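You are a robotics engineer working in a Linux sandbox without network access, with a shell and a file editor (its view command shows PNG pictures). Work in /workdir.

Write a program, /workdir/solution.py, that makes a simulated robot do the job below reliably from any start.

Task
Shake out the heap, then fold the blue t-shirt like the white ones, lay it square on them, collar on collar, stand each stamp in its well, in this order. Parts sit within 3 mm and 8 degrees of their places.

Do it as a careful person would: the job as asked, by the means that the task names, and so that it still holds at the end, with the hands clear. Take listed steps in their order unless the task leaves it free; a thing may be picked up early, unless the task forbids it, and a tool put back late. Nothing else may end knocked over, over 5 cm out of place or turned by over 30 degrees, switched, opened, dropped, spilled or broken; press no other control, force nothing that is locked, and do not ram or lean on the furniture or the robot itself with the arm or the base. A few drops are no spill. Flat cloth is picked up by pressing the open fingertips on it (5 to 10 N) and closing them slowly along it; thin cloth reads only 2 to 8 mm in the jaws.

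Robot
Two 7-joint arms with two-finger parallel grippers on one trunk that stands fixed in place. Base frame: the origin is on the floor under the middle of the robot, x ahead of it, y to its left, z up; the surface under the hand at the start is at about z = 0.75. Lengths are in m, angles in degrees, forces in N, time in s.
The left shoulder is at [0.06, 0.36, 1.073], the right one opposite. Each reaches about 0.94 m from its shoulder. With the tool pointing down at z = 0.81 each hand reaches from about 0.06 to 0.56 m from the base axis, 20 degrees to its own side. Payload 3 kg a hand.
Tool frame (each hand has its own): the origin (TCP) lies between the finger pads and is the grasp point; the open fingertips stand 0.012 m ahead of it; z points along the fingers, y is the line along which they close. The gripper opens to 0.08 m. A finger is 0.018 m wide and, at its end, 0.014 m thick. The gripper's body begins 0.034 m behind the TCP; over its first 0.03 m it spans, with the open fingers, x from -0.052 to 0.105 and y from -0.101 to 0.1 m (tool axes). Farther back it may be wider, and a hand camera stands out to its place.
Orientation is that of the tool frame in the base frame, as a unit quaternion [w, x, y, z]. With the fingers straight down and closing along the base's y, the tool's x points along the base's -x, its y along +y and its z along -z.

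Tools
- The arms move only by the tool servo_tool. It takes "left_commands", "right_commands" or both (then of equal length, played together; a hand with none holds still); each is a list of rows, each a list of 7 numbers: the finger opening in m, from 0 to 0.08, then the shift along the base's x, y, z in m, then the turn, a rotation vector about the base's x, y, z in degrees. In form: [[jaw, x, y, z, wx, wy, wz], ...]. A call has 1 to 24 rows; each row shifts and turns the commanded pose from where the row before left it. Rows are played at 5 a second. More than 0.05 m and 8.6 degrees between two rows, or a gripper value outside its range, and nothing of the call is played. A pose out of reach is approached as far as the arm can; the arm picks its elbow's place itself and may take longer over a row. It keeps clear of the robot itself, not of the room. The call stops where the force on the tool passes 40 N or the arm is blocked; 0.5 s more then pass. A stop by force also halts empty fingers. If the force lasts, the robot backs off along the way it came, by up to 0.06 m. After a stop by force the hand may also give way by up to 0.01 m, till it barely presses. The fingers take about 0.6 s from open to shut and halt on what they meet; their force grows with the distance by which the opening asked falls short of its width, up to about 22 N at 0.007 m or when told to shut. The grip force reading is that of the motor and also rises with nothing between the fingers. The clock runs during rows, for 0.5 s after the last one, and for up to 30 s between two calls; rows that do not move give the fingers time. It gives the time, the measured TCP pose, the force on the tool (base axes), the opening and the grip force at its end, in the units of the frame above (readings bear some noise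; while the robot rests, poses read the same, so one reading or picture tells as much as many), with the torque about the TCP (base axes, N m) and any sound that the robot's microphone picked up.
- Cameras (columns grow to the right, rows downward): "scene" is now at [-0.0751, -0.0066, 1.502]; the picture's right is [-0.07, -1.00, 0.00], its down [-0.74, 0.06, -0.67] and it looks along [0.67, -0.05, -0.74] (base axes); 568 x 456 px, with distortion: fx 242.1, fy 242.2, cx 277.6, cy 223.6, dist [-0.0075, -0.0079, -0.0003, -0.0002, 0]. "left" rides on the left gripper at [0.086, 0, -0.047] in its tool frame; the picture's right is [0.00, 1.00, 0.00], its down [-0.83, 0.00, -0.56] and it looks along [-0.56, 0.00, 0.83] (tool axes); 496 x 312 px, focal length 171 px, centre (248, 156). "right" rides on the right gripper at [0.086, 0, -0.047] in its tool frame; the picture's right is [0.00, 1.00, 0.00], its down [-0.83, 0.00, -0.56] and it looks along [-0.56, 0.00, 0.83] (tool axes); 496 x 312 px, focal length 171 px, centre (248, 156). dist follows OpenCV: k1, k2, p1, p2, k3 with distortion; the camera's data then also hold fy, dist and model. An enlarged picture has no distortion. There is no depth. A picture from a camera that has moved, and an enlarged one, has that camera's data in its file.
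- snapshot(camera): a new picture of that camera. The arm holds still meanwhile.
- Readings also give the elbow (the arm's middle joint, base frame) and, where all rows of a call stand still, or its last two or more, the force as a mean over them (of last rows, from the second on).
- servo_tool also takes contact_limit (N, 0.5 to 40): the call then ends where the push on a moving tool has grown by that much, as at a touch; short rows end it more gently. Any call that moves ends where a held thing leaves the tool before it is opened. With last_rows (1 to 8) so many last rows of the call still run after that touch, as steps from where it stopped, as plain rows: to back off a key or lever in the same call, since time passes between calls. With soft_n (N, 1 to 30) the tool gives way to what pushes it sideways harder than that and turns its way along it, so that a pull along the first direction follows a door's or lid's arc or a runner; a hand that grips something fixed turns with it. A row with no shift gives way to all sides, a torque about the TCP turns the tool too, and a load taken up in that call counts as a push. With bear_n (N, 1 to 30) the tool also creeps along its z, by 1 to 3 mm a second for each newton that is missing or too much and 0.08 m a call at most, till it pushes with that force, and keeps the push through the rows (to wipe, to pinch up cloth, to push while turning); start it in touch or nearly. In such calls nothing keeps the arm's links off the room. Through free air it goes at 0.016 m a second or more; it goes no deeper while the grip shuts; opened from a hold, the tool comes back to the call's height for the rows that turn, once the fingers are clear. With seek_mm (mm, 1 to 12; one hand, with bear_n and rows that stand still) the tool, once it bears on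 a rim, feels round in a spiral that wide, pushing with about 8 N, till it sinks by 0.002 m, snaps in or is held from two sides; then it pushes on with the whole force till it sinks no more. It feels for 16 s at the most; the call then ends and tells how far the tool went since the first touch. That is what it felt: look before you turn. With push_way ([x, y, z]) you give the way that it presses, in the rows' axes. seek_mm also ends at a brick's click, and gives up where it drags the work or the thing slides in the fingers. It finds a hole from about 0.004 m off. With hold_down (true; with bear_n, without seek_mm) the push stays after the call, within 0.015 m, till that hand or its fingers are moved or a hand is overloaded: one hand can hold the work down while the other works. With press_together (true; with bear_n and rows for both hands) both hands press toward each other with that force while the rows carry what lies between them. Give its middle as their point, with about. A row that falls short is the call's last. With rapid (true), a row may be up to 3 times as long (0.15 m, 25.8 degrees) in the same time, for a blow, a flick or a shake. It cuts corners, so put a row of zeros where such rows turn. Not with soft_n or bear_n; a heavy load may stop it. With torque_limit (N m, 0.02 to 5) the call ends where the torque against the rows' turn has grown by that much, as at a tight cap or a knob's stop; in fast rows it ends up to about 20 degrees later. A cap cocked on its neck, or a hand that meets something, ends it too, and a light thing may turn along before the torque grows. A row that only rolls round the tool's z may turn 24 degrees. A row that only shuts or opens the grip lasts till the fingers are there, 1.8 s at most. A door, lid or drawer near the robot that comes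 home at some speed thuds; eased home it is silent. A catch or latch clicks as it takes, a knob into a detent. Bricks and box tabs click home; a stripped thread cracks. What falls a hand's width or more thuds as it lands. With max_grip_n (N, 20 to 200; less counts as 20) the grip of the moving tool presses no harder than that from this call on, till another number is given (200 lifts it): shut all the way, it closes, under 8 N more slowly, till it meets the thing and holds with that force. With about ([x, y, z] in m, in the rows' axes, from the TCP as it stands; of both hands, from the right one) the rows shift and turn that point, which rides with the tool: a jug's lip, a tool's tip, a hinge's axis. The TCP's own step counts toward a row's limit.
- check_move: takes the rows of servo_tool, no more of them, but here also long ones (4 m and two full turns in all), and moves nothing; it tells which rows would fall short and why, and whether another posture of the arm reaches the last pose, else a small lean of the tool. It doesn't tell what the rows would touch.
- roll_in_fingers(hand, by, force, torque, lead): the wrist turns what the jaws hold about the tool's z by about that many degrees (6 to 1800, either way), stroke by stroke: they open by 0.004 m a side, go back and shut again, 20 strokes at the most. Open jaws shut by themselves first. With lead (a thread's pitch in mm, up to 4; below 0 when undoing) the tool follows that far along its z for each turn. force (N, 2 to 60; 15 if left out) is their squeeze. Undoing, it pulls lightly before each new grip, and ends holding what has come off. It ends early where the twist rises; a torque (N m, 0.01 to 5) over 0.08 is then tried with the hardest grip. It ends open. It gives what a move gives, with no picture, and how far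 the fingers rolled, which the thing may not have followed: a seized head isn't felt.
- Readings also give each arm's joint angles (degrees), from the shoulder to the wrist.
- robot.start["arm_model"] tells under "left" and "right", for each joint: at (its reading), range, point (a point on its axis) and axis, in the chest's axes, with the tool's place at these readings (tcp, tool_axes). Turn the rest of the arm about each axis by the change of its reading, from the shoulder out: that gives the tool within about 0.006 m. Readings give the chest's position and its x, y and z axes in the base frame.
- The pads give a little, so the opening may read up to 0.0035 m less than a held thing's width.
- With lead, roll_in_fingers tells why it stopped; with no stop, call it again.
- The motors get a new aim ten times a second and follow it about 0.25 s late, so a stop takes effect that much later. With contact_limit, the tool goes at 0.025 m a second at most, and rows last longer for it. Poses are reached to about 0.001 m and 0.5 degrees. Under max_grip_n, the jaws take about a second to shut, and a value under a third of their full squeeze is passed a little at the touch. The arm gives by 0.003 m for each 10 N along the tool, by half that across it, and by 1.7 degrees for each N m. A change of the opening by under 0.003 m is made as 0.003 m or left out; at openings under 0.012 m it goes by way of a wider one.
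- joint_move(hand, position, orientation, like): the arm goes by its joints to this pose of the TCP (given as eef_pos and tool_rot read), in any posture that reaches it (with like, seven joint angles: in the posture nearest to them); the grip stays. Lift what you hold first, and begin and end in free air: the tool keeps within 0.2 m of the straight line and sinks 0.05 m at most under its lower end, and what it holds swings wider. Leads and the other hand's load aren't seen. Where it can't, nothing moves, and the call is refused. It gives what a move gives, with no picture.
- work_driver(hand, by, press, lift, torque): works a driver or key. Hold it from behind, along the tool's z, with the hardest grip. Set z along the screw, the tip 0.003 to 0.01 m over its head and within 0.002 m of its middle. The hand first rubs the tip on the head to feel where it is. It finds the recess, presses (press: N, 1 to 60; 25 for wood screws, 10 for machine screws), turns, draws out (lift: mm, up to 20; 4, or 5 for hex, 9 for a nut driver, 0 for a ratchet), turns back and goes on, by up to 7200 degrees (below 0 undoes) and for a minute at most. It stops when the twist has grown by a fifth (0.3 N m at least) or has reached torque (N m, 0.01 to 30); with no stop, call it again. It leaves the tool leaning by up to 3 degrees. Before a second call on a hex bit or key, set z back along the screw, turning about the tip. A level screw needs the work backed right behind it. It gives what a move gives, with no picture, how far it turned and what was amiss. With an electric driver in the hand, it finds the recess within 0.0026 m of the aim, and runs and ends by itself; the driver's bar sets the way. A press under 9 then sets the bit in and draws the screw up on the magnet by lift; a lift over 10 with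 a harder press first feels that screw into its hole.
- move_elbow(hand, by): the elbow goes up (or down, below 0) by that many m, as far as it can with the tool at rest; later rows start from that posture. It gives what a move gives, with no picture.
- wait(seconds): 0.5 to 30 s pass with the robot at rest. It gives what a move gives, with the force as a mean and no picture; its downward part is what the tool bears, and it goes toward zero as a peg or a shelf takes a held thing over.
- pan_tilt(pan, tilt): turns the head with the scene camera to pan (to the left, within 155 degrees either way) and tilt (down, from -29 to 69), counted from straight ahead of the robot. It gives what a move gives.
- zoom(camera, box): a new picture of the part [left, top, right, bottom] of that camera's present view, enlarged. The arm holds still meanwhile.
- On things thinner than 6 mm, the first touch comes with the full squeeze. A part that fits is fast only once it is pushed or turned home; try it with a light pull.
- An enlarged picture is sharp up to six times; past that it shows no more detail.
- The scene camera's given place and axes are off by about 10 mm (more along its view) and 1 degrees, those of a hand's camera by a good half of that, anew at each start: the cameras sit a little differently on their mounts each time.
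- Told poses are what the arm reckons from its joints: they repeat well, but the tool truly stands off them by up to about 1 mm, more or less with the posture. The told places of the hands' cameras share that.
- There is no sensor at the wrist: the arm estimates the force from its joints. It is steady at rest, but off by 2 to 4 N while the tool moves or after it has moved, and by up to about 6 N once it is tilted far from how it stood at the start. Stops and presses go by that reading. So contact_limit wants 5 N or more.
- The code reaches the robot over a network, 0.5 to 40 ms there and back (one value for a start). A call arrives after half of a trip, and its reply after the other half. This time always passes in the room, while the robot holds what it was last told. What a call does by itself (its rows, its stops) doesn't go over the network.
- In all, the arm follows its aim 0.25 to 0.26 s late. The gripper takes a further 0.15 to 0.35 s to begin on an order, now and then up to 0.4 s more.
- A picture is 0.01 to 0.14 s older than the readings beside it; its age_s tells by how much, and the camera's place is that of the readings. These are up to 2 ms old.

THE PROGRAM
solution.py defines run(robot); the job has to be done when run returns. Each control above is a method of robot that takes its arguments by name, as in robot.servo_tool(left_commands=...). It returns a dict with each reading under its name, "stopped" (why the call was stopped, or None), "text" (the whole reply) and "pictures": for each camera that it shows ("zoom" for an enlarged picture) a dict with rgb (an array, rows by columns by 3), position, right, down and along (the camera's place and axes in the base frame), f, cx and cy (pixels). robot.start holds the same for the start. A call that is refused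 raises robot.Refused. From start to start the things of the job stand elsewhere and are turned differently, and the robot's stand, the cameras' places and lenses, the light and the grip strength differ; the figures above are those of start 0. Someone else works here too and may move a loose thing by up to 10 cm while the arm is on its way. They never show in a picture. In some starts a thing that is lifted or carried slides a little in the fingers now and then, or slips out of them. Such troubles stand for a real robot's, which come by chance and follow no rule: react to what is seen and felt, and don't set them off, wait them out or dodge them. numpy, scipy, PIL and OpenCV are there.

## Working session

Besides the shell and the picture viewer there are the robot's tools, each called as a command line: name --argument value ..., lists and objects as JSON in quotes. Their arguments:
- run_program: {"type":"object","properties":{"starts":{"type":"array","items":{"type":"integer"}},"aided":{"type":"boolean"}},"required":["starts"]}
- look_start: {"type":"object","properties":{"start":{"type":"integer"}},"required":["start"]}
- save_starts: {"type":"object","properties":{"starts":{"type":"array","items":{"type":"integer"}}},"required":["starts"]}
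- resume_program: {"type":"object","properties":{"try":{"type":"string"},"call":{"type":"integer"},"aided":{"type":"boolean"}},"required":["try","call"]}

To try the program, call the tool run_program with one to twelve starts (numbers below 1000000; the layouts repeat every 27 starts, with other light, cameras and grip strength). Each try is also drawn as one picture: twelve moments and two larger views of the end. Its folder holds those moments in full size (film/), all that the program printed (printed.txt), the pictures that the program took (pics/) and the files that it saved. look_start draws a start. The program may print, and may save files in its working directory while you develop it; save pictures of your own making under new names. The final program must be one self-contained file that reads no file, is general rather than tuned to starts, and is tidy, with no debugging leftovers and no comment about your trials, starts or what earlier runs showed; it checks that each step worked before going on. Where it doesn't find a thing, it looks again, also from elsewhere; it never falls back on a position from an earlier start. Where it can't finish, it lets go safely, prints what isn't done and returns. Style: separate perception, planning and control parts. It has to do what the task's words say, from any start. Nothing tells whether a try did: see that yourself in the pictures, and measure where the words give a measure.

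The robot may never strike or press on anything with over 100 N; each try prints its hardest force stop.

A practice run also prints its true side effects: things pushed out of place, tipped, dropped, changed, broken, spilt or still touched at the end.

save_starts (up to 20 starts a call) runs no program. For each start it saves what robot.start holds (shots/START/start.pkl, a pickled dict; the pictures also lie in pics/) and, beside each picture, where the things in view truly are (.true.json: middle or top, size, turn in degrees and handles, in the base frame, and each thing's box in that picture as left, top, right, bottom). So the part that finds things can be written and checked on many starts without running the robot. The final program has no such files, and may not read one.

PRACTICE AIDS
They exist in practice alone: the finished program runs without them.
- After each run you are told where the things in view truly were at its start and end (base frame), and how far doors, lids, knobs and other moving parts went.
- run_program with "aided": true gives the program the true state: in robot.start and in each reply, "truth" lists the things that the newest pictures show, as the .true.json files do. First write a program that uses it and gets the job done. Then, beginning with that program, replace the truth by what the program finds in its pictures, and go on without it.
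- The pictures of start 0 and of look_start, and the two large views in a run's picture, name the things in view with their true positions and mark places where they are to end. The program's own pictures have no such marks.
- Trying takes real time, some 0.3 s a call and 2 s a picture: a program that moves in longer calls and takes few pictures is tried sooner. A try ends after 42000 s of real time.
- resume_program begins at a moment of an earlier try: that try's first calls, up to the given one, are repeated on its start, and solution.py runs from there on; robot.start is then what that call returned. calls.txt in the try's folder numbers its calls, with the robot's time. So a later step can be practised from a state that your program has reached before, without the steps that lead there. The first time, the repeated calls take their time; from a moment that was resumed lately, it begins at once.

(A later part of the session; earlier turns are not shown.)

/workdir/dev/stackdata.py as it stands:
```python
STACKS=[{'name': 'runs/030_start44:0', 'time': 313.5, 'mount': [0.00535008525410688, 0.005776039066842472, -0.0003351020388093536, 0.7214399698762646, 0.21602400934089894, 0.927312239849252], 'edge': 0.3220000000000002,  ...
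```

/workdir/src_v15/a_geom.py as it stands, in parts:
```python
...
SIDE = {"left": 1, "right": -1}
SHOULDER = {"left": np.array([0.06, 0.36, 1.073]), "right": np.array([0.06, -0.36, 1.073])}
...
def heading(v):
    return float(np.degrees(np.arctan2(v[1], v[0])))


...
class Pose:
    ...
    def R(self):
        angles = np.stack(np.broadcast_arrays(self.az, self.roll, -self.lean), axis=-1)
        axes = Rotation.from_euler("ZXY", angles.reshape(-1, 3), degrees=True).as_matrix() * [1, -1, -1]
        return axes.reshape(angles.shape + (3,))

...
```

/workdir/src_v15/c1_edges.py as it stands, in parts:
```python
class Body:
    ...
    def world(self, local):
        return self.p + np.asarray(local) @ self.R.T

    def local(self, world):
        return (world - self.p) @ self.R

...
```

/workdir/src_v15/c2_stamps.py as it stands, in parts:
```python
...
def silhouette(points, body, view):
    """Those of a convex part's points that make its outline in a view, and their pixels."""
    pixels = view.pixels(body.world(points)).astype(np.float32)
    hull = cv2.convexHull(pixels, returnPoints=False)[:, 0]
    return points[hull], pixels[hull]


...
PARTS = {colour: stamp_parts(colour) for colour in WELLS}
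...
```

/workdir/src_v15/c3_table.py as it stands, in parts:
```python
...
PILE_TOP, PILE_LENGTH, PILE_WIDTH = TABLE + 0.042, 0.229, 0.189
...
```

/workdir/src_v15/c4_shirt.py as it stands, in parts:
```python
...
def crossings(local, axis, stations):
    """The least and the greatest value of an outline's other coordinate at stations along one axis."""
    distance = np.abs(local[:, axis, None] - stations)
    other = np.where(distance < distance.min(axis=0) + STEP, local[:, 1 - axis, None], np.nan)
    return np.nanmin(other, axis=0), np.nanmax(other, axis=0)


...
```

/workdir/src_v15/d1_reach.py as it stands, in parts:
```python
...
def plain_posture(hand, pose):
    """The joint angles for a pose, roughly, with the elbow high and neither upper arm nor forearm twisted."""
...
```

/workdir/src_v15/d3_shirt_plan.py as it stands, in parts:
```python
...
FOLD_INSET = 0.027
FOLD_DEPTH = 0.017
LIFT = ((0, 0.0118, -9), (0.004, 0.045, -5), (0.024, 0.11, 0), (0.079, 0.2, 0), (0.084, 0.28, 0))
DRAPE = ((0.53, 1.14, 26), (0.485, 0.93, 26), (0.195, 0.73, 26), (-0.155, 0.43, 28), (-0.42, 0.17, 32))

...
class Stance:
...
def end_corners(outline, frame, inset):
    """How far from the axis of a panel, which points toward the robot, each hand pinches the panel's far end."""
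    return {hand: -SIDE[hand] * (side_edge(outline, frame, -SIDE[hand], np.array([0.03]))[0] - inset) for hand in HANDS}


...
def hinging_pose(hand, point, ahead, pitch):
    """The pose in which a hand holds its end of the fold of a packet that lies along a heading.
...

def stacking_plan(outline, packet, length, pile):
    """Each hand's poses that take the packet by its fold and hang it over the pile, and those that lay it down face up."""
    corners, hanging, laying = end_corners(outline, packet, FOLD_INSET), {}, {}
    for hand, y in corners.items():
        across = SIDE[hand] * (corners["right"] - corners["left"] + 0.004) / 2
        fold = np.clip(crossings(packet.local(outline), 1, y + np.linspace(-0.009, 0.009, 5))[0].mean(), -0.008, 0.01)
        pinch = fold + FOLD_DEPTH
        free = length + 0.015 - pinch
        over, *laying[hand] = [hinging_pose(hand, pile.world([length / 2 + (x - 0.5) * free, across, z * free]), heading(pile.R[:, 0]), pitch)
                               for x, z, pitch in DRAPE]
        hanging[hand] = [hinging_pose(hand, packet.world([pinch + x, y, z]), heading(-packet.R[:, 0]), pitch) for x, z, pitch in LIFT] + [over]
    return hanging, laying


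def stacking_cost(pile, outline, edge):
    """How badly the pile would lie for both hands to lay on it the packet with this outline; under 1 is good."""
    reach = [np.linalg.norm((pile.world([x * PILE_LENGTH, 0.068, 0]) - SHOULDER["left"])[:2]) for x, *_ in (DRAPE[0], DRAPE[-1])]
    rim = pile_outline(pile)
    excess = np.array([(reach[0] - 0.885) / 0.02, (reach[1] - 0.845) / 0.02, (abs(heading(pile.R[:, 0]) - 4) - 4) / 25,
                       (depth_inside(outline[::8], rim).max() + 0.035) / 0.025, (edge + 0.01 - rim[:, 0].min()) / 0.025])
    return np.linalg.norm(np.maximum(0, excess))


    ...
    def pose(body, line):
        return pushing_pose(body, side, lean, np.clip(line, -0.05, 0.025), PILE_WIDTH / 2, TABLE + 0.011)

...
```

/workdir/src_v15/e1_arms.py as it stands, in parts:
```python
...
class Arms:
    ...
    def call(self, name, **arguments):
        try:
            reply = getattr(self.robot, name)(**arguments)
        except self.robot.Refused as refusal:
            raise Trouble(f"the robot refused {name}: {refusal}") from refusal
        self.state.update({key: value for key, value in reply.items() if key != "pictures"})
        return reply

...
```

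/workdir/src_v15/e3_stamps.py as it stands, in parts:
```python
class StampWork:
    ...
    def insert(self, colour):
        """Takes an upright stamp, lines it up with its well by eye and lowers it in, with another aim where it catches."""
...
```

```bash
cd /workdir && sed -n '/^def stamp_edges/,/^def /p' src/c2_stamps.py | head -30; sed -n '1259p;1261p;1406p' solution.py; ls runs/036_start81/pics | tail -3; ls runs/036_start81/film | head -20 | tr '\n' ' '; cat runs/036_start81/pics/$(ls runs/036_start81/pics | grep json | tail -1) | tr -d ' \n' | cut -c1-500
```

```text
def stamp_edges(colour, body, view, holder):
    """The visible edges of a stamp: points and directions in its own axes."""
    def uncovered(points, *covers):
        pixels = view.pixels(body.world(points))
        return np.array([all(cv2.pointPolygonTest(cover, tuple(pixel), True) < -0.0006 * view.scale(body.p)
                             for _, cover in covers) for pixel in pixels], bool)

    camera = body.local(view.position)
    sole, block, stem, head = (silhouette(part, body, view) for part in PARTS[colour])
    corners = stamp_outline(colour, 0.0)
    facing = np.sum((camera - corners) * np.cross(np.roll(corners, -1, axis=0) - corners, UP), axis=1) > 0
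    rim, along, side = outline_points(corners, 0.003)
    parts = [(rim[seen] + z * UP, along[seen]) for z, seen in
             ((WOOD_TOP, facing[side] | (camera[2] > WOOD_TOP)), (SOLE, facing[side]))]
    posts = corners[facing != np.roll(facing, 1)]
    parts += [(posts + z * UP, np.tile(UP, (len(posts), 1))) for z in np.linspace(SOLE, WOOD_TOP, 6)[1:-1]]
    if camera[2] < 0:
        parts.append(outline_points(stamp_outline(colour, 0.0, -SOLE_INSET), 0.004)[:2])
    wood, wood_ways = map(np.vstack, zip(*parts))
    sunk = np.all(np.abs(holder.local(body.world(wood)) + 0.01 * UP) < [*HOLDER_HALF, 0.011], axis=1)
    seen = ~sunk & (uncovered(wood, stem, head) | (camera[2] < WOOD_TOP))
    edges = [(wood[seen], wood_ways[seen])]
    in_front = [block] if camera[2] < WOOD_TOP else []
    for part, other in ((head, stem), (stem, head)):
        points, ways, _ = outline_points(part[0], 0.002)
        seen = uncovered(points, other, *in_front)
        edges.append((points[seen], ways[seen]))
    return map(np.vstack, zip(*edges))


        over, *laying[hand] = [hinging_pose(hand, pile.world([length / 2 + (x - 0.5) * free, across, z * free]), heading(pile.R[:, 0]), pitch)
        hanging[hand] = [hinging_pose(hand, packet.world([pinch + x, y, z]), heading(-packet.R[:, 0]), pitch) for x, z, pitch in LIFT] + [over]
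            stopped = self.call("joint_move", hand=hand, like=[float(angle) for angle in plain_posture(hand, pose)], position=pose.p.tolist(),
467_zoom.png
470_zoom.json
470_zoom.png
00_0s.png 01_18s.png 02_41s.png 03_72s.png 04_95s.png 05_121s.png 06_156s.png 07_199s.png 08_249s.png 09_326s.png 10_408s.png 11_495s.png {"position":[0.5822,0.1086,0.9881],"right":[0.8691,0.4948,0.0006],"down":[0.4568,-0.8028,0.3833],"along":[0.19,-0.3328,-0.9237],"f":275.8,"cx":161.6,"cy":248.9,"age_s":0.072}
```

```bash
cd /workdir && cat > dev/t.py <<'EOF'
import sys; sys.path.insert(0,'dev'); from ed import *
rep('src/c2_stamps.py','    sole, block, stem, head = (silhouette(part, body, view) for part in PARTS[colour])','    block, stem, head = (silhouette(part, body, view) for part in PARTS[colour][1:])')
f='src/d3_shirt_plan.py'
sub(f,'def stacking_plan(','def stacking_cost(','''def stacking_plan(outline, packet, length, pile):
    """Each hand's poses that take the packet by its fold and hang it over the pile, and those that lay it down face up."""
    corners, hanging, laying = end_corners(outline, packet, FOLD_INSET), {}, {}
    for hand, y in corners.items():
        fold = crossings(packet.local(outline), 1, y + np.linspace(-0.009, 0.009, 5))[0].mean()
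        pinch = np.clip(fold, -0.008, 0.01) + FOLD_DEPTH
        free = length + 0.015 - pinch
        collar = pile.world([length / 2, SIDE[hand] * (corners["right"] - corners["left"] + 0.004) / 2, 0])
        lift = [hinging_pose(hand, packet.world([pinch + x, y, z]), heading(-packet.R[:, 0]), pitch) for x, z, pitch in LIFT]
        drape = [hinging_pose(hand, collar + free * pile.R @ [x, 0, z], heading(pile.R[:, 0]), pitch) for x, z, pitch in DRAPE]
        hanging[hand], laying[hand] = lift + drape[:1], drape[1:]
    return hanging, laying


''')
rep(f,'DRAPE = ((0.53, 1.14, 26), (0.485, 0.93, 26), (0.195, 0.73, 26), (-0.155, 0.43, 28), (-0.42, 0.17, 32))','DRAPE = ((0.03, 1.14, 26), (-0.015, 0.93, 26), (-0.305, 0.73, 26), (-0.655, 0.43, 28), (-0.92, 0.17, 32))')
rep(f,'''    reach = [np.linalg.norm((pile.world([x * PILE_LENGTH, 0.068, 0]) - SHOULDER["left"])[:2]) for x, *_ in (DRAPE[0], DRAPE[-1])]
''','''    ends = pile.world([[(0.5 + x) * PILE_LENGTH, 0.068, 0] for x, *_ in (DRAPE[0], DRAPE[-1])])
    reach = np.linalg.norm((ends - SHOULDER["left"])[:, :2], axis=1)
''')
rep('src/e1_arms.py','''            stopped = self.call("joint_move", hand=hand, like=[float(angle) for angle in plain_posture(hand, pose)], position=pose.p.tolist(),
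                                orientation=np.roll(Rotation.from_matrix(pose.R).as_quat(), 1).tolist())["stopped"]
''','''            stopped = self.call("joint_move", hand=hand, position=pose.p.tolist(),
                                orientation=np.roll(Rotation.from_matrix(pose.R).as_quat(), 1).tolist(),
                                like=[float(angle) for angle in plain_posture(hand, pose)])["stopped"]
''')
EOF
python dev/t.py; grep -n "^PARTS" -A4 src/c2_stamps.py | cut -c1-170; cat > dev/t2.py <<'EOF'
import glob,numpy as np
exec(open('dev/stackdata.py').read()); R=[]
for d in ('src_v15','src'):
    G={'LOG':lambda*a:0}
    for f in sorted(glob.glob(d+'/[a-d]*.py')): exec(open(f).read(),G)
    B,turn,UP=G['Body'],G['turn'],G['UP']; r=[]
    for s in STACKS:
        pile=B(s['pp'],turn(s['ph']*UP)); o=np.array(s['outline'])
        for part in G['stacking_plan'](o,B(s['fp'],turn(s['fh']*UP)),s['length'],pile):
            for h in part: r+=[[*p.p,p.az,p.lean,p.roll] for p in part[h]]
        r.append([G['stacking_cost'](B(pile.p+[dx,-0.1,0],pile.R),o,s['edge']) for dx in np.linspace(-.1,.2,6)])
    R.append(np.array(r))
print(R[0].shape,np.abs(R[0]-R[1]).max())
EOF
python dev/t2.py; bash dev/build.sh src/f_main.py dev/run_all.py; timeout 500 python dev/mock2.py 5 9 2>&1 | tail -4 | cut -c1-200; python dev/final.py; python dev/unused.py
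```

```text
67:PARTS = {colour: stamp_parts(colour) for colour in WELLS}
68-
69-
70-def stamp_edges(colour, body, view, holder):
71-    """The visible edges of a stamp: points and directions in its own axes."""
(105, 6) 1.4210854715202004e-14
Not done: folding and stacking the shirt (the blue shirt could not be laid open).
5 590.6 360 1 {'press/carry/fold/fold_sides': [0.029, 0.064, 46.488], 'follow/carry/fold/fold_sides/sides': [0.031, 0.019, 45.211]}
Not done: folding and stacking the shirt (the blue shirt could not be laid open).
9 621.0 360 1 
2205 lines; longest 137
['# -------------------- Geometry --------------------', '# -------------------- Perception --------------------', '# -------------------- Planning --------------------', '# -------------------- Control --------------------']
[]
```

```bash
cd /workdir && wc -l solution.py && md5sum solution.py && python -c "import ast;ast.parse(open('solution.py').read())"
```

```text
2203 solution.py
b73df241aa2d0272432c32a0134d3a7a  solution.py
```

run_program --starts '[501,502,506,507,512,518,522,525,531,532,535,536]'

```text
start 501: the program ran to its end; ended at 491 s after 422 calls; force stops 0; side effects: none; picture: runs/037_start501/film.png
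truly, at the start (base frame, m): blue t-shirt middle [0.547, -0.12, 0.782], its own corners (two of the hem, then the upper outer ends) [[0.462, -0.135, 0.752], [0.538, -0.115, 0.751], [0.595, -0.218, 0.751], [0.49, -0.046, 0.751]], the middle of its top edge [0.636, -0.147, 0.752], 20% lying open; stamp holder middle [0.596, 0.226, 0.768], turned -90.0 degrees; round stamp middle [0.408, 0.164, 0.784], turned -90.0 degrees; square stamp middle [0.492, 0.298, 0.784], turned 147.0 degrees; triangular stamp middle [0.415, 0.224, 0.784], turned -115.0 degrees; hexagonal stamp middle [0.46, 0.137, 0.784], turned -173.0 degrees; oval stamp middle [0.481, 0.203, 0.784], turned -92.0 degrees; stamp board middle [0.526, 0.226, 0.754], turned -90.0 degrees; folded white t-shirt middle [0.571, -0.413, 0.781], turned -112.0 degrees; folded white t-shirt middle [0.565, -0.416, 0.76], turned -115.0 degrees
truly, at the end (base frame, m): blue t-shirt middle [0.553, -0.393, 0.806], its own corners (two of the hem, then the upper outer ends) [[0.68, -0.395, 0.799], [0.633, -0.456, 0.798], [0.5, -0.449, 0.806], [0.56, -0.394, 0.797]], the middle of its top edge [0.646, -0.444, 0.802], 26% lying open; stamp holder middle [0.596, 0.226, 0.768], turned -90.0 degrees; round stamp middle [0.621, 0.282, 0.792], turned -92.0 degrees; square stamp middle [0.621, 0.226, 0.792], turned 180.0 degrees; triangular stamp middle [0.622, 0.17, 0.792], turned -90.0 degrees; hexagonal stamp middle [0.57, 0.255, 0.792], turned -150.0 degrees; oval stamp middle [0.57, 0.197, 0.792], turned -90.0 degrees; folded white t-shirt middle [0.572, -0.403, 0.781], turned -114.0 degrees; folded white t-shirt middle [0.568, -0.403, 0.76], turned -117.0 degrees

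start 502: the program ran to its end; ended at 551 s after 469 calls; force stops 0; side effects: none; picture: runs/037_start502/film.png
truly, at the start (base frame, m): blue t-shirt middle [0.695, -0.088, 0.782], its own corners (two of the hem, then the upper outer ends) [[0.78, -0.074, 0.752], [0.704, -0.093, 0.751], [0.647, 0.01, 0.751], [0.752, -0.162, 0.751]], the middle of its top edge [0.606, -0.061, 0.752], 20% lying open; stamp holder middle [0.659, 0.39, 0.766], turned 90.0 degrees; round stamp middle [0.538, 0.184, 0.784], turned 92.0 degrees; square stamp middle [0.609, 0.272, 0.784], turned 3.0 degrees; triangular stamp middle [0.502, 0.306, 0.775], turned 88.0 degrees; hexagonal stamp middle [0.56, 0.367, 0.784], turned 76.0 degrees; oval stamp middle [0.671, 0.149, 0.762], turned -121.0 degrees; stamp board middle [0.676, 0.276, 0.754], turned -90.0 degrees; folded white t-shirt middle [0.68, -0.457, 0.781], turned -62.0 degrees; folded white t-shirt middle [0.682, -0.469, 0.76], turned -64.0 degrees
truly, at the end (base frame, m): blue t-shirt middle [0.672, -0.449, 0.807], its own corners (two of the hem, then the upper outer ends) [[0.725, -0.39, 0.814], [0.797, -0.443, 0.802], [0.7, -0.431, 0.815], [0.668, -0.446, 0.797]], the middle of its top edge [0.766, -0.404, 0.8], 26% lying open; stamp holder middle [0.659, 0.39, 0.766], turned 90.0 degrees; round stamp middle [0.634, 0.337, 0.796], turned 90.0 degrees; square stamp middle [0.633, 0.392, 0.791], turned 0.0 degrees; triangular stamp middle [0.633, 0.448, 0.786], turned 91.0 degrees; hexagonal stamp middle [0.685, 0.363, 0.793], turned 90.0 degrees; oval stamp middle [0.685, 0.42, 0.788], turned -90.0 degrees; folded white t-shirt middle [0.683, -0.441, 0.781], turned -58.0 degrees; folded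 white t-shirt middle [0.685, -0.451, 0.76], turned -61.0 degrees

start 506: the program ran to its end; ended at 533 s after 439 calls; force stops 0; side effects: none; picture: runs/037_start506/film.png
truly, at the start (base frame, m): blue t-shirt middle [0.695, -0.138, 0.782], its own corners (two of the hem, then the upper outer ends) [[0.78, -0.124, 0.752], [0.704, -0.143, 0.751], [0.647, -0.04, 0.751], [0.752, -0.212, 0.751]], the middle of its top edge [0.606, -0.111, 0.752], 20% lying open; stamp holder middle [0.746, 0.226, 0.768], turned -90.0 degrees; round stamp middle [0.639, 0.231, 0.784], turned -114.0 degrees; square stamp middle [0.628, 0.314, 0.784], turned 23.0 degrees; triangular stamp middle [0.565, 0.224, 0.784], turned -115.0 degrees; hexagonal stamp middle [0.624, 0.15, 0.784], turned 23.0 degrees; oval stamp middle [0.564, 0.29, 0.784], turned -30.0 degrees; stamp board middle [0.676, 0.226, 0.754], turned -90.0 degrees
truly, at the end (base frame, m): blue t-shirt middle [0.664, -0.417, 0.805], its own corners (two of the hem, then the upper outer ends) [[0.735, -0.331, 0.807], [0.774, -0.437, 0.798], [0.712, -0.477, 0.807], [0.72, -0.406, 0.802]], the middle of its top edge [0.767, -0.362, 0.793], 30% lying open; stamp holder middle [0.746, 0.226, 0.768], turned -90.0 degrees; round stamp middle [0.772, 0.282, 0.792], turned -121.0 degrees; square stamp middle [0.771, 0.226, 0.792], turned 0.0 degrees; triangular stamp middle [0.772, 0.17, 0.792], turned -90.0 degrees; hexagonal stamp middle [0.72, 0.255, 0.792], turned 30.0 degrees; oval stamp middle [0.72, 0.197, 0.792], turned -90.0 degrees; folded white t-shirt middle [0.674, -0.412, 0.781], turned -63.0 degrees; folded white t-shirt middle [0.675, -0.422, 0.76], turned -66.0 degrees

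start 507: the program ran to its end; ended at 511 s after 437 calls; force stops 0; side effects: none; picture: runs/037_start507/film.png
truly, at the start (base frame, m): blue t-shirt middle [0.495, -0.238, 0.782], its own corners (two of the hem, then the upper outer ends) [[0.58, -0.223, 0.752], [0.504, -0.243, 0.751], [0.447, -0.14, 0.751], [0.552, -0.312, 0.751]], the middle of its top edge [0.406, -0.211, 0.752], 20% lying open; stamp holder middle [0.546, 0.126, 0.768], turned -90.0 degrees; round stamp middle [0.336, 0.01, 0.779], turned 37.0 degrees; square stamp middle [0.432, 0.192, 0.784], turned 88.0 degrees; triangular stamp middle [0.347, 0.086, 0.784], turned 8.0 degrees; hexagonal stamp middle [0.413, 0.014, 0.78], turned 141.0 degrees; oval stamp middle [0.411, 0.118, 0.784], turned 151.0 degrees; stamp board middle [0.476, 0.126, 0.754], turned -90.0 degrees; folded white t-shirt middle [0.472, -0.611, 0.781], turned -71.0 degrees
truly, at the end (base frame, m): blue t-shirt middle [0.447, -0.613, 0.807], its own corners (two of the hem, then the upper outer ends) [[0.536, -0.534, 0.802], [0.545, -0.628, 0.796], [0.47, -0.655, 0.806], [0.461, -0.604, 0.796]], the middle of its top edge [0.563, -0.589, 0.793], 27% lying open; stamp holder middle [0.546, 0.126, 0.768], turned -90.0 degrees; round stamp middle [0.571, 0.182, 0.792], turned 29.0 degrees; square stamp middle [0.571, 0.126, 0.792], turned 90.0 degrees; triangular stamp middle [0.564, 0.074, 0.792], turned 30.0 degrees; hexagonal stamp middle [0.52, 0.155, 0.792], turned 150.0 degrees; oval stamp middle [0.52, 0.097, 0.792], turned 90.0 degrees; folded white t-shirt middle [0.464, -0.608, 0.781], turned -77.0 degrees; folded white t-shirt middle [0.466, -0.608, 0.76], turned -79.0 degrees

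start 512: the program ran to its end; ended at 503 s after 432 calls; force stops 0; side effects: none; picture: runs/037_start512/film.png
truly, at the start (base frame, m): blue t-shirt middle [0.597, -0.17, 0.782], its own corners (two of the hem, then the upper outer ends) [[0.512, -0.185, 0.752], [0.588, -0.165, 0.751], [0.645, -0.268, 0.751], [0.54, -0.096, 0.751]], the middle of its top edge [0.686, -0.197, 0.752], 20% lying open; stamp holder middle [0.646, 0.176, 0.768], turned -90.0 degrees; round stamp middle [0.557, 0.148, 0.784], turned 20.0 degrees; square stamp middle [0.534, 0.208, 0.784], turned -70.0 degrees; triangular stamp middle [0.465, 0.174, 0.784], turned -115.0 degrees; hexagonal stamp middle [0.513, 0.028, 0.764], turned -33.0 degrees; oval stamp middle [0.453, 0.285, 0.781], turned 87.0 degrees; stamp board middle [0.576, 0.176, 0.754], turned -90.0 degrees; folded white t-shirt middle [0.586, -0.454, 0.781], turned -115.0 degrees; folded white t-shirt middle [0.58, -0.456, 0.76], turned -117.0 degrees
truly, at the end (base frame, m): blue t-shirt middle [0.573, -0.439, 0.806], its own corners (two of the hem, then the upper outer ends) [[0.686, -0.448, 0.797], [0.645, -0.519, 0.797], [0.564, -0.477, 0.802], [0.601, -0.433, 0.796]], the middle of its top edge [0.672, -0.486, 0.793], 26% lying open; stamp holder middle [0.646, 0.176, 0.768], turned -90.0 degrees; round stamp middle [0.671, 0.231, 0.792], turned 14.0 degrees; square stamp middle [0.671, 0.176, 0.792], turned -90.0 degrees; triangular stamp middle [0.671, 0.12, 0.792], turned -90.0 degrees; hexagonal stamp middle [0.62, 0.205, 0.792], turned 30.0 degrees; oval stamp middle [0.62, 0.147, 0.792], turned 90.0 degrees; folded white t-shirt middle [0.59, -0.449, 0.781], turned -114.0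 degrees; folded white t-shirt middle [0.585, -0.449, 0.76], turned -116.0 degrees

start 518: the program ran to its end; ended at 660 s after 532 calls; force stops 0; side effects: none; picture: runs/037_start518/film.png
truly, at the start (base frame, m): blue t-shirt middle [0.647, -0.12, 0.782], its own corners (two of the hem, then the upper outer ends) [[0.562, -0.135, 0.752], [0.638, -0.115, 0.751], [0.695, -0.218, 0.751], [0.59, -0.046, 0.751]], the middle of its top edge [0.736, -0.147, 0.752], 20% lying open; stamp holder middle [0.696, 0.226, 0.768], turned -90.0 degrees; round stamp middle [0.597, 0.07, 0.765], turned -161.0 degrees; square stamp middle [0.584, 0.258, 0.784], turned -70.0 degrees; triangular stamp middle [0.512, 0.152, 0.784], turned 162.0 degrees; hexagonal stamp middle [0.475, 0.224, 0.784], turned 17.0 degrees; oval stamp middle [0.453, 0.308, 0.78], turned 16.0 degrees; stamp board middle [0.626, 0.226, 0.754], turned -90.0 degrees; folded white t-shirt middle [0.63, -0.411, 0.781], turned -114.0 degrees; folded white t-shirt middle [0.624, -0.413, 0.76], turned -117.0 degrees
truly, at the end (base frame, m): blue t-shirt middle [0.617, -0.402, 0.805], its own corners (two of the hem, then the upper outer ends) [[0.747, -0.402, 0.797], [0.691, -0.486, 0.797], [0.602, -0.465, 0.802], [0.62, -0.38, 0.797]], the middle of its top edge [0.716, -0.448, 0.796], 27% lying open; stamp holder middle [0.695, 0.226, 0.768], turned -90.0 degrees; round stamp middle [0.721, 0.282, 0.792], turned 151.0 degrees; square stamp middle [0.721, 0.226, 0.792], turned -90.0 degrees; triangular stamp middle [0.714, 0.166, 0.792], turned 150.0 degrees; hexagonal stamp middle [0.67, 0.255, 0.792], turned 30.0 degrees; oval stamp middle [0.669, 0.197, 0.792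], turned 90.0 degrees; folded white t-shirt middle [0.632, -0.408, 0.781], turned -114.0 degrees; folded white t-shirt middle [0.627, -0.408, 0.76], turned -116.0 degrees

start 522: the program ran to its end; ended at 590 s after 576 calls; force stops 0; side effects: none; picture: runs/037_start522/film.png
truly, at the start (base frame, m): blue t-shirt middle [0.645, -0.288, 0.782], its own corners (two of the hem, then the upper outer ends) [[0.73, -0.273, 0.752], [0.654, -0.293, 0.751], [0.597, -0.19, 0.751], [0.702, -0.362, 0.751]], the middle of its top edge [0.556, -0.261, 0.752], 20% lying open; stamp holder middle [0.696, 0.076, 0.768], turned -90.0 degrees; round stamp middle [0.551, -0.078, 0.765], turned 3.0 degrees; square stamp middle [0.47, -0.13, 0.775], turned 107.0 degrees; triangular stamp middle [0.55, 0.075, 0.784], turned -80.0 degrees; hexagonal stamp middle [0.5, 0.015, 0.784], turned 89.0 degrees; oval stamp middle [0.572, 0.144, 0.784], turned 83.0 degrees; stamp board middle [0.626, 0.076, 0.754], turned -90.0 degrees; folded white t-shirt middle [0.613, -0.533, 0.781], turned -68.0 degrees; folded white t-shirt middle [0.615, -0.54, 0.76], turned -71.0 degrees
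truly, at the end (base frame, m): blue t-shirt middle [0.595, -0.529, 0.807], its own corners (two of the hem, then the upper outer ends) [[0.688, -0.463, 0.799], [0.682, -0.539, 0.802], [0.62, -0.572, 0.806], [0.636, -0.557, 0.803]], the middle of its top edge [0.705, -0.498, 0.793], 27% lying open; stamp holder middle [0.696, 0.077, 0.768], turned -90.0 degrees; round stamp middle [0.722, 0.133, 0.792], turned -45.0 degrees; square stamp middle [1.093, 0.234, 0.455], turned -135.0 degrees; triangular stamp middle [0.722, 0.021, 0.792], turned -91.0 degrees; hexagonal stamp middle [0.671, 0.106, 0.792], turned 90.0 degrees; oval stamp middle [0.671, 0.048, 0.792], turned 91.0 degrees; folded white t-shirt middle [0.607, -0.523, 0.781], turned -73.0 degrees; folded white t-shirt middle [0.61, -0.525, 0.76], turned -75.0 degrees
Not done: standing the stamps in their wells (still outside: green).

start 525: the program ran to its end; ended at 506 s after 417 calls; force stops 0; side effects: none; picture: runs/037_start525/film.png
truly, at the start (base frame, m): blue t-shirt middle [0.595, -0.238, 0.782], its own corners (two of the hem, then the upper outer ends) [[0.68, -0.223, 0.752], [0.604, -0.243, 0.751], [0.547, -0.14, 0.751], [0.652, -0.312, 0.751]], the middle of its top edge [0.506, -0.211, 0.752], 20% lying open; stamp holder middle [0.646, 0.126, 0.768], turned -90.0 degrees; round stamp middle [0.55, 0.196, 0.784], turned -159.0 degrees; square stamp middle [0.519, 0.033, 0.784], turned 150.0 degrees; triangular stamp middle [0.465, 0.124, 0.784], turned -115.0 degrees; hexagonal stamp middle [0.551, 0.098, 0.784], turned 40.0 degrees; oval stamp middle [0.464, -0.029, 0.762], turned 5.0 degrees; stamp board middle [0.576, 0.126, 0.754], turned -90.0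 degrees; folded white t-shirt middle [0.56, -0.548, 0.781], turned -82.0 degrees; folded white t-shirt middle [0.562, -0.551, 0.76], turned -84.0 degrees
truly, at the end (base frame, m): blue t-shirt middle [0.55, -0.538, 0.807], its own corners (two of the hem, then the upper outer ends) [[0.65, -0.498, 0.796], [0.652, -0.553, 0.802], [0.538, -0.575, 0.804], [0.563, -0.505, 0.813]], the middle of its top edge [0.659, -0.518, 0.796], 24% lying open; stamp holder middle [0.646, 0.126, 0.768], turned -90.0 degrees; round stamp middle [0.671, 0.182, 0.792], turned -154.0 degrees; square stamp middle [0.67, 0.126, 0.792], turned -180.0 degrees; triangular stamp middle [0.671, 0.07, 0.792], turned -90.0 degrees; hexagonal stamp middle [0.619, 0.155, 0.792], turned 30.0 degrees; oval stamp middle [0.62, 0.098, 0.792], turned 90.0 degrees; folded white t-shirt middle [0.566, -0.536, 0.781], turned -79.0 degrees; folded white t-shirt middle [0.568, -0.535, 0.76], turned -81.0 degrees

start 531: the program ran to its end; ended at 803 s after 603 calls; force stops 0; side effects: none; picture: runs/037_start531/film.png
truly, at the start (base frame, m): blue t-shirt middle [0.595, -0.238, 0.782], its own corners (two of the hem, then the upper outer ends) [[0.68, -0.223, 0.752], [0.604, -0.243, 0.751], [0.547, -0.14, 0.751], [0.652, -0.312, 0.751]], the middle of its top edge [0.506, -0.211, 0.752], 20% lying open; stamp holder middle [0.646, 0.126, 0.768], turned -90.0 degrees; round stamp middle [0.425, 0.203, 0.784], turned -20.0 degrees; square stamp middle [0.534, 0.158, 0.784], turned -70.0 degrees; triangular stamp middle [0.465, 0.124, 0.784], turned -115.0 degrees; hexagonal stamp middle [0.531, 0.051, 0.784], turned 106.0 degrees; oval stamp middle [0.547, 0.28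, 0.762], turned -18.0 degrees; stamp board middle [0.576, 0.126, 0.754], turned -90.0 degrees; folded white t-shirt middle [0.596, -0.564, 0.781], turned -81.0 degrees; folded white t-shirt middle [0.598, -0.566, 0.76], turned -84.0 degrees
truly, at the end (base frame, m): blue t-shirt middle [0.593, -0.563, 0.807], its own corners (two of the hem, then the upper outer ends) [[0.687, -0.514, 0.803], [0.679, -0.581, 0.805], [0.618, -0.619, 0.805], [0.614, -0.551, 0.806]], the middle of its top edge [0.705, -0.553, 0.793], 25% lying open; stamp holder middle [0.646, 0.126, 0.768], turned -90.0 degrees; round stamp middle [0.671, 0.182, 0.792], turned -15.0 degrees; square stamp middle [0.671, 0.126, 0.792], turned -90.0 degrees; triangular stamp middle [0.672, 0.07, 0.792], turned -90.0 degrees; hexagonal stamp middle [0.62, 0.155, 0.792], turned 90.0 degrees; oval stamp middle [0.62, 0.097, 0.792], turned -90.0 degrees; folded white t-shirt middle [0.61, -0.558, 0.781], turned -78.0 degrees; folded white t-shirt middle [0.611, -0.553, 0.76], turned -80.0 degrees

start 532: the program ran to its end; ended at 476 s after 405 calls; force stops 0; side effects: none; picture: runs/037_start532/film.png
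truly, at the start (base frame, m): blue t-shirt middle [0.597, -0.22, 0.782], its own corners (two of the hem, then the upper outer ends) [[0.512, -0.235, 0.752], [0.588, -0.215, 0.751], [0.645, -0.318, 0.751], [0.54, -0.146, 0.751]], the middle of its top edge [0.686, -0.247, 0.752], 20% lying open; stamp holder middle [0.646, 0.126, 0.768], turned -90.0 degrees; round stamp middle [0.438, 0.106, 0.784], turned 152.0 degrees; square stamp middle [0.551, 0.109, 0.784], turned 68.0 degrees; triangular stamp middle [0.475, 0.208, 0.784], turned -155.0 degrees; hexagonal stamp middle [0.403, 0.026, 0.779], turned 152.0 degrees; oval stamp middle [0.409, 0.239, 0.775], turned -123.0 degrees; stamp board middle [0.576, 0.126, 0.754], turned -90.0 degrees; folded white t-shirt middle [0.548, -0.564, 0.781], turned -68.0 degrees; folded white t-shirt middle [0.55, -0.571, 0.76], turned -71.0 degrees
truly, at the end (base frame, m): blue t-shirt middle [0.538, -0.554, 0.808], its own corners (two of the hem, then the upper outer ends) [[0.608, -0.46, 0.793], [0.63, -0.557, 0.796], [0.586, -0.582, 0.811], [0.563, -0.537, 0.804]], the middle of its top edge [0.639, -0.5, 0.793], 26% lying open; stamp holder middle [0.646, 0.126, 0.768], turned -90.0 degrees; round stamp middle [0.671, 0.183, 0.792], turned 150.0 degrees; square stamp middle [0.67, 0.126, 0.792], turned 90.0 degrees; triangular stamp middle [0.664, 0.066, 0.792], turned 150.0 degrees; hexagonal stamp middle [0.62, 0.156, 0.792], turned 150.0 degrees; oval stamp middle [0.62, 0.097, 0.792], turned -91.0 degrees; folded white t-shirt middle [0.553, -0.55, 0.781], turned -65.0 degrees; folded white t-shirt middle [0.555, -0.558, 0.76], turned -67.0 degrees

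start 535: the program ran to its end; ended at 548 s after 484 calls; force stops 0; side effects: none; picture: runs/037_start535/film.png
truly, at the start (base frame, m): blue t-shirt middle [0.595, -0.188, 0.782], its own corners (two of the hem, then the upper outer ends) [[0.68, -0.173, 0.752], [0.604, -0.193, 0.751], [0.547, -0.09, 0.751], [0.652, -0.262, 0.751]], the middle of its top edge [0.506, -0.161, 0.752], 20% lying open; stamp holder middle [0.646, 0.176, 0.768], turned -90.0 degrees; round stamp middle [0.466, 0.162, 0.784], turned -59.0 degrees; square stamp middle [0.534, 0.208, 0.784], turned -70.0 degrees; triangular stamp middle [0.529, 0.063, 0.78], turned -175.0 degrees; hexagonal stamp middle [0.532, 0.14, 0.784], turned -75.0 degrees; oval stamp middle [0.464, 0.24, 0.784], turned -30.0 degrees; stamp board middle [0.576, 0.176, 0.754], turned -90.0 degrees; folded white t-shirt middle [0.566, -0.503, 0.781], turned -81.0 degrees; folded white t-shirt middle [0.568, -0.505, 0.76], turned -83.0 degrees
truly, at the end (base frame, m): blue t-shirt middle [0.548, -0.498, 0.808], its own corners (two of the hem, then the upper outer ends) [[0.645, -0.454, 0.798], [0.634, -0.531, 0.797], [0.565, -0.578, 0.803], [0.555, -0.495, 0.799]], the middle of its top edge [0.66, -0.49, 0.793], 27% lying open; stamp holder middle [0.646, 0.176, 0.768], turned -90.0 degrees; round stamp middle [0.671, 0.232, 0.792], turned -60.0 degrees; square stamp middle [0.671, 0.175, 0.792], turned -90.0 degrees; triangular stamp middle [0.664, 0.116, 0.792], turned 150.0 degrees; hexagonal stamp middle [0.62, 0.205, 0.792], turned -90.0 degrees; oval stamp middle [0.62, 0.147, 0.792], turned -90.0 degrees; folded white t-shirt middle [0.564, -0.496, 0.781], turned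 -85.0 degrees; folded white t-shirt middle [0.566, -0.499, 0.76], turned -88.0 degrees

start 536: the program ran to its end; ended at 552 s after 454 calls; force stops 0; side effects: none; picture: runs/037_start536/film.png
truly, at the start (base frame, m): blue t-shirt middle [0.595, -0.188, 0.782], its own corners (two of the hem, then the upper outer ends) [[0.68, -0.174, 0.752], [0.604, -0.193, 0.751], [0.547, -0.09, 0.751], [0.652, -0.262, 0.751]], the middle of its top edge [0.505, -0.161, 0.752], 20% lying open; stamp holder middle [0.646, 0.176, 0.768], turned -90.0 degrees; round stamp middle [0.45, 0.061, 0.779], turned -121.0 degrees; square stamp middle [0.426, 0.25, 0.784], turned 63.0 degrees; triangular stamp middle [0.514, 0.194, 0.784], turned 22.0 degrees; hexagonal stamp middle [0.552, 0.103, 0.784], turned -29.0 degrees; oval stamp middle [0.459, 0.325, 0.762], turned -150.0 degrees; stamp board middle [0.576, 0.176, 0.754], turned -90.0 degrees
truly, at the end (base frame, m): blue t-shirt middle [0.542, -0.535, 0.805], its own corners (two of the hem, then the upper outer ends) [[0.656, -0.501, 0.797], [0.646, -0.591, 0.806], [0.557, -0.61, 0.807], [0.551, -0.536, 0.796]], the middle of its top edge [0.652, -0.548, 0.794], 26% lying open; stamp holder middle [0.646, 0.176, 0.768], turned -90.0 degrees; round stamp middle [0.671, 0.232, 0.792], turned -119.0 degrees; square stamp middle [0.671, 0.176, 0.792], turned 90.0 degrees; triangular stamp middle [0.664, 0.123, 0.792], turned 30.0 degrees; hexagonal stamp middle [0.62, 0.205, 0.792], turned -30.0 degrees; oval stamp middle [0.62, 0.146, 0.792], turned -91.0 degrees; folded white t-shirt middle [0.563, -0.535, 0.781], turned -93.0 degrees; folded white t-shirt middle [0.563, -0.545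, 0.76], turned -96.0 degrees
```

```bash
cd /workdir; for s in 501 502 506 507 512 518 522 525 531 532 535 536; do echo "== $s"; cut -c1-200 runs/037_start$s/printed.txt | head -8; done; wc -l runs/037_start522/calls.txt
```

```text
== 501
== 502
== 506
== 507
== 512
== 518
== 522
Not done: standing the stamps in their wells (still outside: green).
== 525
== 531
== 532
== 535
== 536
576 runs/037_start522/calls.txt
```

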